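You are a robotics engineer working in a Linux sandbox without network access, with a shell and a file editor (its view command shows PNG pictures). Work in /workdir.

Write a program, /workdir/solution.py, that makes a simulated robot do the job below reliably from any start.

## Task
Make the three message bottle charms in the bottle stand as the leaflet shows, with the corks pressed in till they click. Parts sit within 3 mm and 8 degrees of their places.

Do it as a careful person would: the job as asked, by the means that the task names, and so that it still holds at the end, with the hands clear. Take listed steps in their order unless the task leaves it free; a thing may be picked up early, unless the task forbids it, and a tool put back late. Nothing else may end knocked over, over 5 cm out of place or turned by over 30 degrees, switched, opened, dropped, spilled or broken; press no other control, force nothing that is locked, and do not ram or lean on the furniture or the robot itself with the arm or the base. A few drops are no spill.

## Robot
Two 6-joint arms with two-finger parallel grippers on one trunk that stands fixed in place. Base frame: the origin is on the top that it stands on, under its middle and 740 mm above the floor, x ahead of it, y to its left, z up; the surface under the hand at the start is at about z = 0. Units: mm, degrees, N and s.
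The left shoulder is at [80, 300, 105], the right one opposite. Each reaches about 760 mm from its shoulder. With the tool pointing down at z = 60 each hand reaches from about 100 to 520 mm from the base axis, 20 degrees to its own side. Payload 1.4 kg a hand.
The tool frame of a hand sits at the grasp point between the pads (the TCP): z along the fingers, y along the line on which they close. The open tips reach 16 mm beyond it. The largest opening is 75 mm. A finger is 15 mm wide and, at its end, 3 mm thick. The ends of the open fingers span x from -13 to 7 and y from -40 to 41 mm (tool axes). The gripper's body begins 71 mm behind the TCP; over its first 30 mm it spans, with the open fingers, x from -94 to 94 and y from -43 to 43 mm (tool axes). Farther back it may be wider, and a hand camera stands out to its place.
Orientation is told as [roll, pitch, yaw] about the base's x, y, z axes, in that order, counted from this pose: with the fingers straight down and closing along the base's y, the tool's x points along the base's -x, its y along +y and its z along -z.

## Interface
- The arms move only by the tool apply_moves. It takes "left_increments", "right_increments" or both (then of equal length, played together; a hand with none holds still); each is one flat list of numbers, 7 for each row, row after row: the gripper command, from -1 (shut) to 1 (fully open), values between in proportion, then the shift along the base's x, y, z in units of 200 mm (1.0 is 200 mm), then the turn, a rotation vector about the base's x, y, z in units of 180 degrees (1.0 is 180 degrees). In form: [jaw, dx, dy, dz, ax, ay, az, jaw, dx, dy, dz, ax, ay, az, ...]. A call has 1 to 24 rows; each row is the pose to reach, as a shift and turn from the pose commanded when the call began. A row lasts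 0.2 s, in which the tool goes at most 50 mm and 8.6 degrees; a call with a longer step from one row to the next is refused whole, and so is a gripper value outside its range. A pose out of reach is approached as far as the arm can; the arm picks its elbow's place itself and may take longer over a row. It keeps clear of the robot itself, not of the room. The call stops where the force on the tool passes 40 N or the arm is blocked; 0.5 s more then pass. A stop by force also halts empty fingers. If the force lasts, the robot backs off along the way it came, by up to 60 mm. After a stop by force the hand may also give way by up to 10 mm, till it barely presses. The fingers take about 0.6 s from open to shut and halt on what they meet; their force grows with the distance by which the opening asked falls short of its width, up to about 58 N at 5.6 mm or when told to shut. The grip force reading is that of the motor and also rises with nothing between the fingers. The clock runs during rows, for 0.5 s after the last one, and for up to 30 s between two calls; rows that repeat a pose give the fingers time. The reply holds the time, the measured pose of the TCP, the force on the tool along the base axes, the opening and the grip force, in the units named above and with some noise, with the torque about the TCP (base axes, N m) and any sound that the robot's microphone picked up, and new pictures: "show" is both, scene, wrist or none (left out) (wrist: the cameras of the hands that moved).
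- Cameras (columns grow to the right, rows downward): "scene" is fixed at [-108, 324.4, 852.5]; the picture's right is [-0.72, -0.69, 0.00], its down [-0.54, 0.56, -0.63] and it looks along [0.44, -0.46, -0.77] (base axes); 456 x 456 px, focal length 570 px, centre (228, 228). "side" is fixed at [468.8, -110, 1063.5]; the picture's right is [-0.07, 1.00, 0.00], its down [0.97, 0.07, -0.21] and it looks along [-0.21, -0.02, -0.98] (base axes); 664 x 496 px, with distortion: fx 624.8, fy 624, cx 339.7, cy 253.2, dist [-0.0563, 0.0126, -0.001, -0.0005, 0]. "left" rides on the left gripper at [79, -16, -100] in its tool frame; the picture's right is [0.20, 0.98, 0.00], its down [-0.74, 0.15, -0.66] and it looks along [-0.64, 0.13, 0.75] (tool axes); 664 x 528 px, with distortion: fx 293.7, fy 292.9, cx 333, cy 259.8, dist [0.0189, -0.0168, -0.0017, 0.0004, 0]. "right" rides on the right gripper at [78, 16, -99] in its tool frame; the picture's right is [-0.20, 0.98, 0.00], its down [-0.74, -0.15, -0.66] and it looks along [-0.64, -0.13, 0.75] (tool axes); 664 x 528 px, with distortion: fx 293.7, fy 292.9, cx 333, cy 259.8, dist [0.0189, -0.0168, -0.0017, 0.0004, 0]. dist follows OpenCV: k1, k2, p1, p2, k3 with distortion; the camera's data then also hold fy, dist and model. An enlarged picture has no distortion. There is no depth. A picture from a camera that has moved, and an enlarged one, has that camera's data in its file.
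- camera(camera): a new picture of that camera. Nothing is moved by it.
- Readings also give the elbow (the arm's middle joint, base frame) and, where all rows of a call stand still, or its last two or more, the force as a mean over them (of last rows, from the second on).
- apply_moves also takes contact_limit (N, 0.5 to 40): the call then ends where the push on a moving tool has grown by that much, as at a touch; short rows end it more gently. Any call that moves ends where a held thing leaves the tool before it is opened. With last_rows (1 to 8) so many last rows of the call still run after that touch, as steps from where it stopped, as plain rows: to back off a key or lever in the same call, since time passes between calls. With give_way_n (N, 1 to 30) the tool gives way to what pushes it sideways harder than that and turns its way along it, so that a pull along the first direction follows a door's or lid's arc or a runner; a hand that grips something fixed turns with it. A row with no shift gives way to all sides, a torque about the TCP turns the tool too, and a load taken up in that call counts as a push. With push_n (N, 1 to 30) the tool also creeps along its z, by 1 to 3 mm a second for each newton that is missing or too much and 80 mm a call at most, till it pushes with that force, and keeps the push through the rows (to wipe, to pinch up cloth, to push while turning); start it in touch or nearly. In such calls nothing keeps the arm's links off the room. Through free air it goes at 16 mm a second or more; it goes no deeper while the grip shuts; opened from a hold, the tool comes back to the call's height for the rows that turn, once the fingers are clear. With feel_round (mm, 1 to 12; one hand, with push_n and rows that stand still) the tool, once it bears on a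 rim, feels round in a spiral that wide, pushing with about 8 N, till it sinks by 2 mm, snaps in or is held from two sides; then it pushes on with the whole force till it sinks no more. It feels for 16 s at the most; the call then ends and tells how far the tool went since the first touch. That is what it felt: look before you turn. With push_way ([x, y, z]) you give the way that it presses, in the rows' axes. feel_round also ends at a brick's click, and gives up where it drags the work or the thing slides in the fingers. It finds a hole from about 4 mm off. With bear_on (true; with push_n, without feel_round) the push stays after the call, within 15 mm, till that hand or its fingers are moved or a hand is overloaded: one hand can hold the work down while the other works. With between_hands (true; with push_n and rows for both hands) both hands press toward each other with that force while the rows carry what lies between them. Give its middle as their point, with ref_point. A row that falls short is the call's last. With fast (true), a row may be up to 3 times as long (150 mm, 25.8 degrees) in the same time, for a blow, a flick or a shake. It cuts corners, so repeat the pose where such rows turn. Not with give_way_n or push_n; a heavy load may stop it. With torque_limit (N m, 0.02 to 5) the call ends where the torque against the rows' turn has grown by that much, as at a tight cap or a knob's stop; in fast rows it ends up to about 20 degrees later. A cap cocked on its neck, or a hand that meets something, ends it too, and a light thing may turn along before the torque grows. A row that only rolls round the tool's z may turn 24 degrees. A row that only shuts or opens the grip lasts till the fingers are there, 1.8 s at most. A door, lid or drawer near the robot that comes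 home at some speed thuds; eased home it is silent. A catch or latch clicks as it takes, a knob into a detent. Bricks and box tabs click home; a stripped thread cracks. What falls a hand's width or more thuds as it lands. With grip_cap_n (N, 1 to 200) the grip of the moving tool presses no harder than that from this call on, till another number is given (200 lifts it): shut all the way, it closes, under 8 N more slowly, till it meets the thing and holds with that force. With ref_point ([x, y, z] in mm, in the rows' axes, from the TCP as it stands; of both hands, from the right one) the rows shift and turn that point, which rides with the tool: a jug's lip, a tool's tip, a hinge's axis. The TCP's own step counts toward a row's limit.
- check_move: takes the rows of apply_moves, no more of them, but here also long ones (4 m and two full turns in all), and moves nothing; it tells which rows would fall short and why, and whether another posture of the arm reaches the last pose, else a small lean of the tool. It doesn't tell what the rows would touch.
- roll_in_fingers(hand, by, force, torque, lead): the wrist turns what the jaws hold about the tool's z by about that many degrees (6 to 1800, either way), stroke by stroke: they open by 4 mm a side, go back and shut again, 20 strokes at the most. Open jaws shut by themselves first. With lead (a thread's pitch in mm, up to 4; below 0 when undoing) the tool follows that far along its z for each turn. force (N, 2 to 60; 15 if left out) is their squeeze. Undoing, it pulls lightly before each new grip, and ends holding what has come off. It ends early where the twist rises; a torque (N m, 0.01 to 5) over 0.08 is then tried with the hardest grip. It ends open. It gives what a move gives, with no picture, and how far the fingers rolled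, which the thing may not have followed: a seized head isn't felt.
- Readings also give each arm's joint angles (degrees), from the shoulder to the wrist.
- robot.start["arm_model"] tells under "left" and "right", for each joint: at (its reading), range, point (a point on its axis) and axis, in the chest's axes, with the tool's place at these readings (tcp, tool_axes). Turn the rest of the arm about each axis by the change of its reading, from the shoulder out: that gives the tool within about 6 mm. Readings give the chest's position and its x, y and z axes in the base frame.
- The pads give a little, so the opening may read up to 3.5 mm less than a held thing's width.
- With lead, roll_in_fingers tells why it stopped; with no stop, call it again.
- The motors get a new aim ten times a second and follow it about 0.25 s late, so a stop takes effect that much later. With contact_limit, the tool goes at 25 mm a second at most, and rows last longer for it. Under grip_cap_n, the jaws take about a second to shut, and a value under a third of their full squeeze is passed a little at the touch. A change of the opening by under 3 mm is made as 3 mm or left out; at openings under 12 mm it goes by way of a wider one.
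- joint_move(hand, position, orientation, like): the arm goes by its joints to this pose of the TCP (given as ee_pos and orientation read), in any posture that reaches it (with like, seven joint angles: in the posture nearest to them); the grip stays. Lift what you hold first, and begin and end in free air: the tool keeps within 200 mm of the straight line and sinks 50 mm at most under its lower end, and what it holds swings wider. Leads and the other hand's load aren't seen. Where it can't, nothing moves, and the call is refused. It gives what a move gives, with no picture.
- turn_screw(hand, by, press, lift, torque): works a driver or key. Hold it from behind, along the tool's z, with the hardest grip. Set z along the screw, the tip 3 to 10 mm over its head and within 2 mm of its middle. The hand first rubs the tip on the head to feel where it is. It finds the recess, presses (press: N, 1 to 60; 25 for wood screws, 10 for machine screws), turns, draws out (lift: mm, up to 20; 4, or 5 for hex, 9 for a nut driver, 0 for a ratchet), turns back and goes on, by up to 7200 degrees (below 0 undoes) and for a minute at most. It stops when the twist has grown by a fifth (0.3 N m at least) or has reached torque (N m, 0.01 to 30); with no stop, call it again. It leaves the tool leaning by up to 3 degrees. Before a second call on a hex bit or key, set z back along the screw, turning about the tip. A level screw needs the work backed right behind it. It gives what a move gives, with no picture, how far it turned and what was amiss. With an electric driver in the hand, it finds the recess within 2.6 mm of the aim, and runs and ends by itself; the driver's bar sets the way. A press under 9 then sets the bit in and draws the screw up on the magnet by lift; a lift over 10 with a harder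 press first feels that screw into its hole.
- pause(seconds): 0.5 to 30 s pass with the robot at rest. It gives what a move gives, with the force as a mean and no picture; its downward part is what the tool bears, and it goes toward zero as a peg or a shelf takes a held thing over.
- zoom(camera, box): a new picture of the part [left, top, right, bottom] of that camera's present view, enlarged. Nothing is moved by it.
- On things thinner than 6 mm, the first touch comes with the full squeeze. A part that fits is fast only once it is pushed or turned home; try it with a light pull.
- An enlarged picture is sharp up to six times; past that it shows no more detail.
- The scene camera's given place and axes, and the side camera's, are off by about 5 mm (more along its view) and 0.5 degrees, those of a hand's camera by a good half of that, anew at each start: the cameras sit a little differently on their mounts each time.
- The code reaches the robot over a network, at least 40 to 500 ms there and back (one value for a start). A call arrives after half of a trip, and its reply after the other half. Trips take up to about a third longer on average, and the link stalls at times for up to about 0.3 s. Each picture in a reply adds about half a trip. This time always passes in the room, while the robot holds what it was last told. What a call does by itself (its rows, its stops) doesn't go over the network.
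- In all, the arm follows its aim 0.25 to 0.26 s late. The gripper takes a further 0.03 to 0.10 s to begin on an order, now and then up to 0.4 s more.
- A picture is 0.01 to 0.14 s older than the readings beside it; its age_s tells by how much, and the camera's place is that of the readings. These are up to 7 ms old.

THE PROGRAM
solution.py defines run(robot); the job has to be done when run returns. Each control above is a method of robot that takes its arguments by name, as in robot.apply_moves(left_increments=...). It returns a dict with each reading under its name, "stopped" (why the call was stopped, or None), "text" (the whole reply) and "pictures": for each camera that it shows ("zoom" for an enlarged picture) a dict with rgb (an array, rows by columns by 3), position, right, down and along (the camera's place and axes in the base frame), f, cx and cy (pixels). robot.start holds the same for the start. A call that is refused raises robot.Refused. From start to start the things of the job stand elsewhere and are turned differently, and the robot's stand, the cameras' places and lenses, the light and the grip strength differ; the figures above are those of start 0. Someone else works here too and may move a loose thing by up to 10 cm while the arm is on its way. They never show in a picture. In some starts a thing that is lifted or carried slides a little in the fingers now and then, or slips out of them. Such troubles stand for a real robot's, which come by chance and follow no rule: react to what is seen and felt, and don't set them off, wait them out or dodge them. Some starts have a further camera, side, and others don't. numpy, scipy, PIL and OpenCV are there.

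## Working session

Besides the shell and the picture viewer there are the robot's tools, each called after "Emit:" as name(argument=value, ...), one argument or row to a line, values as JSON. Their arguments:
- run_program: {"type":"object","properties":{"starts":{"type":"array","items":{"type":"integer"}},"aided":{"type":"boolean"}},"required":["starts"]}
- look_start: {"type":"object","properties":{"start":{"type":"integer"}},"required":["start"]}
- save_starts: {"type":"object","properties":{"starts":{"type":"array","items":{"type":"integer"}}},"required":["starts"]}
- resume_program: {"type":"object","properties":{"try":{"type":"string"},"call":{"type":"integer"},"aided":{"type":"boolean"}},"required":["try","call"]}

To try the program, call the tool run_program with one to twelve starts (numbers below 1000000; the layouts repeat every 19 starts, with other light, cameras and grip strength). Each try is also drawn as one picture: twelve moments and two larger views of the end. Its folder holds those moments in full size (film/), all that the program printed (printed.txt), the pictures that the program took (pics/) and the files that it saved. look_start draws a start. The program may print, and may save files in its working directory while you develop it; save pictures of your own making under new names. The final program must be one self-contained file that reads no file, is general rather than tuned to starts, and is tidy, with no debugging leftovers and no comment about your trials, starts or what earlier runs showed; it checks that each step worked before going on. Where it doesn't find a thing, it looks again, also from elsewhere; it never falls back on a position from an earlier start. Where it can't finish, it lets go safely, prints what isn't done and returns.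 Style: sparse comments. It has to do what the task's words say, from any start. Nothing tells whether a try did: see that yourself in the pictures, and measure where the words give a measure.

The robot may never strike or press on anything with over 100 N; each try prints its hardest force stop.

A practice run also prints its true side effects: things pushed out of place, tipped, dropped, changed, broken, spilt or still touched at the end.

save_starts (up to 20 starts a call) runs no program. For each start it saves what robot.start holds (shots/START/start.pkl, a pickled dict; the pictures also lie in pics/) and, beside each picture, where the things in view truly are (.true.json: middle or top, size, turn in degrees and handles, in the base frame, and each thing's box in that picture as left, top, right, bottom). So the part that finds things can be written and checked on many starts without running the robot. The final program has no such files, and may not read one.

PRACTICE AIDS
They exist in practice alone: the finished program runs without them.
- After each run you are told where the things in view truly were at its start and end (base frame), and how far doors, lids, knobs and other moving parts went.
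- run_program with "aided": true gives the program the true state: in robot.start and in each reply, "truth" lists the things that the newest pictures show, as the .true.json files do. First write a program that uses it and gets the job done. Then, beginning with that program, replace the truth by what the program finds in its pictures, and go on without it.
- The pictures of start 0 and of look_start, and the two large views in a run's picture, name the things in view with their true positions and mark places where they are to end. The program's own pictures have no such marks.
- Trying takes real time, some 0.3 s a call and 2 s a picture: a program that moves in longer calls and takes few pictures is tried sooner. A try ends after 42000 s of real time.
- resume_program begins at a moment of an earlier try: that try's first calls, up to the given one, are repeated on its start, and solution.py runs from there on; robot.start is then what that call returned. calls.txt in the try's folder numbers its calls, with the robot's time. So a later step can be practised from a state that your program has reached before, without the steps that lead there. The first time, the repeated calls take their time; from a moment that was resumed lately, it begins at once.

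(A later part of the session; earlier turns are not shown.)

View /workdir/v/a.png

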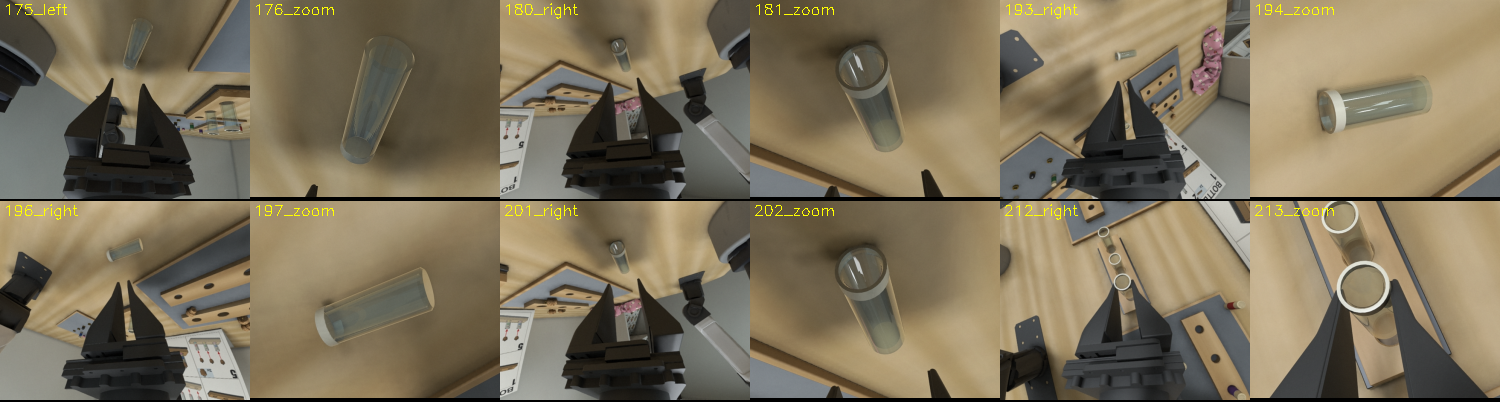

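```bash
cd /workdir && cmp solution.py bak/final5.py && echo identical && python3 -m py_compile solution.py && wc solution.py && grep -nE "open\(|pickle|np\.load|imread|imwrite|\.save\(|truth|json" solution.py | head -20; echo ---; grep -nE "#" solution.py | head -60; echo ---; ls -t | head -20
```

```text
identical
  2570  16130 127519 solution.py
---
26:# ---------------------------------------------------------------- geometry
120:# ---------------------------------------------------------------- kinematics
122:# The arm with all joints at zero, from the foot of its first axis.
189:# ---------------------------------------------------------------- pictures
275:# ---------------------------------------------------------------- boards and stand
277:# In their own frames x runs along the rows of holes. A rack is (y, half length, half width, top, holes, radius).
423:# What sets a true tool pose off from the read one: (name, expected value, spread).
585:# ---------------------------------------------------------------- parts
587:# Colours as (log red/green, log green/blue), with the felt taken as neutral.
592:# How glassy a tint is: glass makes wood and felt a little greener, and the pink fabric paler.
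595:# Convex solids of revolution as (z, radius) pairs; z points to the end that belongs on top.
603:# Edges to look for: (sort, solid or circle, solids that hide it, spacing, weights of colour, light and any contrast).
614:# By how many mm the edges seem to lie outside the true ones, and how much that varies.
1006:# ---------------------------------------------------------------- spotting parts
1119:# ---------------------------------------------------------------- arms
1136:# A finger's sections, with y counted outward from its pad.
1141:SOFTNESS = 1.1  # mm by which the tool gives way to a newton
1158:# Balls on the wrist and the forearm, as (link, centre with all joints at zero, radius).
1401:# ---------------------------------------------------------------- finding ways
1404:# The table's far, left and right edges from the stand; walls or furniture may rise there.
1427:        self.shunned = None  # a place round which the stand and its charms may be anywhere
1650:# ---------------------------------------------------------------- keeping track of parts
1869:        # A pearl is told by its colour from a bottle's mouth behind it, which is just as round.
1896:# ---------------------------------------------------------------- choosing grasps
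1898:# With their costs: where along its axis a part is held, and where on the pads.
1904:FABRIC_GAP = 22.0  # fingers that shut nearer to the fabric may catch it
1905:# How high a part's middle ends above the mouth that it goes into.
2169:# ---------------------------------------------------------------- handling parts
2391:# ---------------------------------------------------------------- the job
2429:            # It may have caught on the rim.
2465:            # It may have dropped into its bottle.
2511:            # A press can leave the charm wedged at a lean in its hole.
---
__pycache__
t92.py
runs
t91.py
v
bak
solution.py
src
e3.py
e2.py
t90.py
audit.py
t86.py
t85.py
t84.py
t83.py
gb.py
t82.py
t81.py
```

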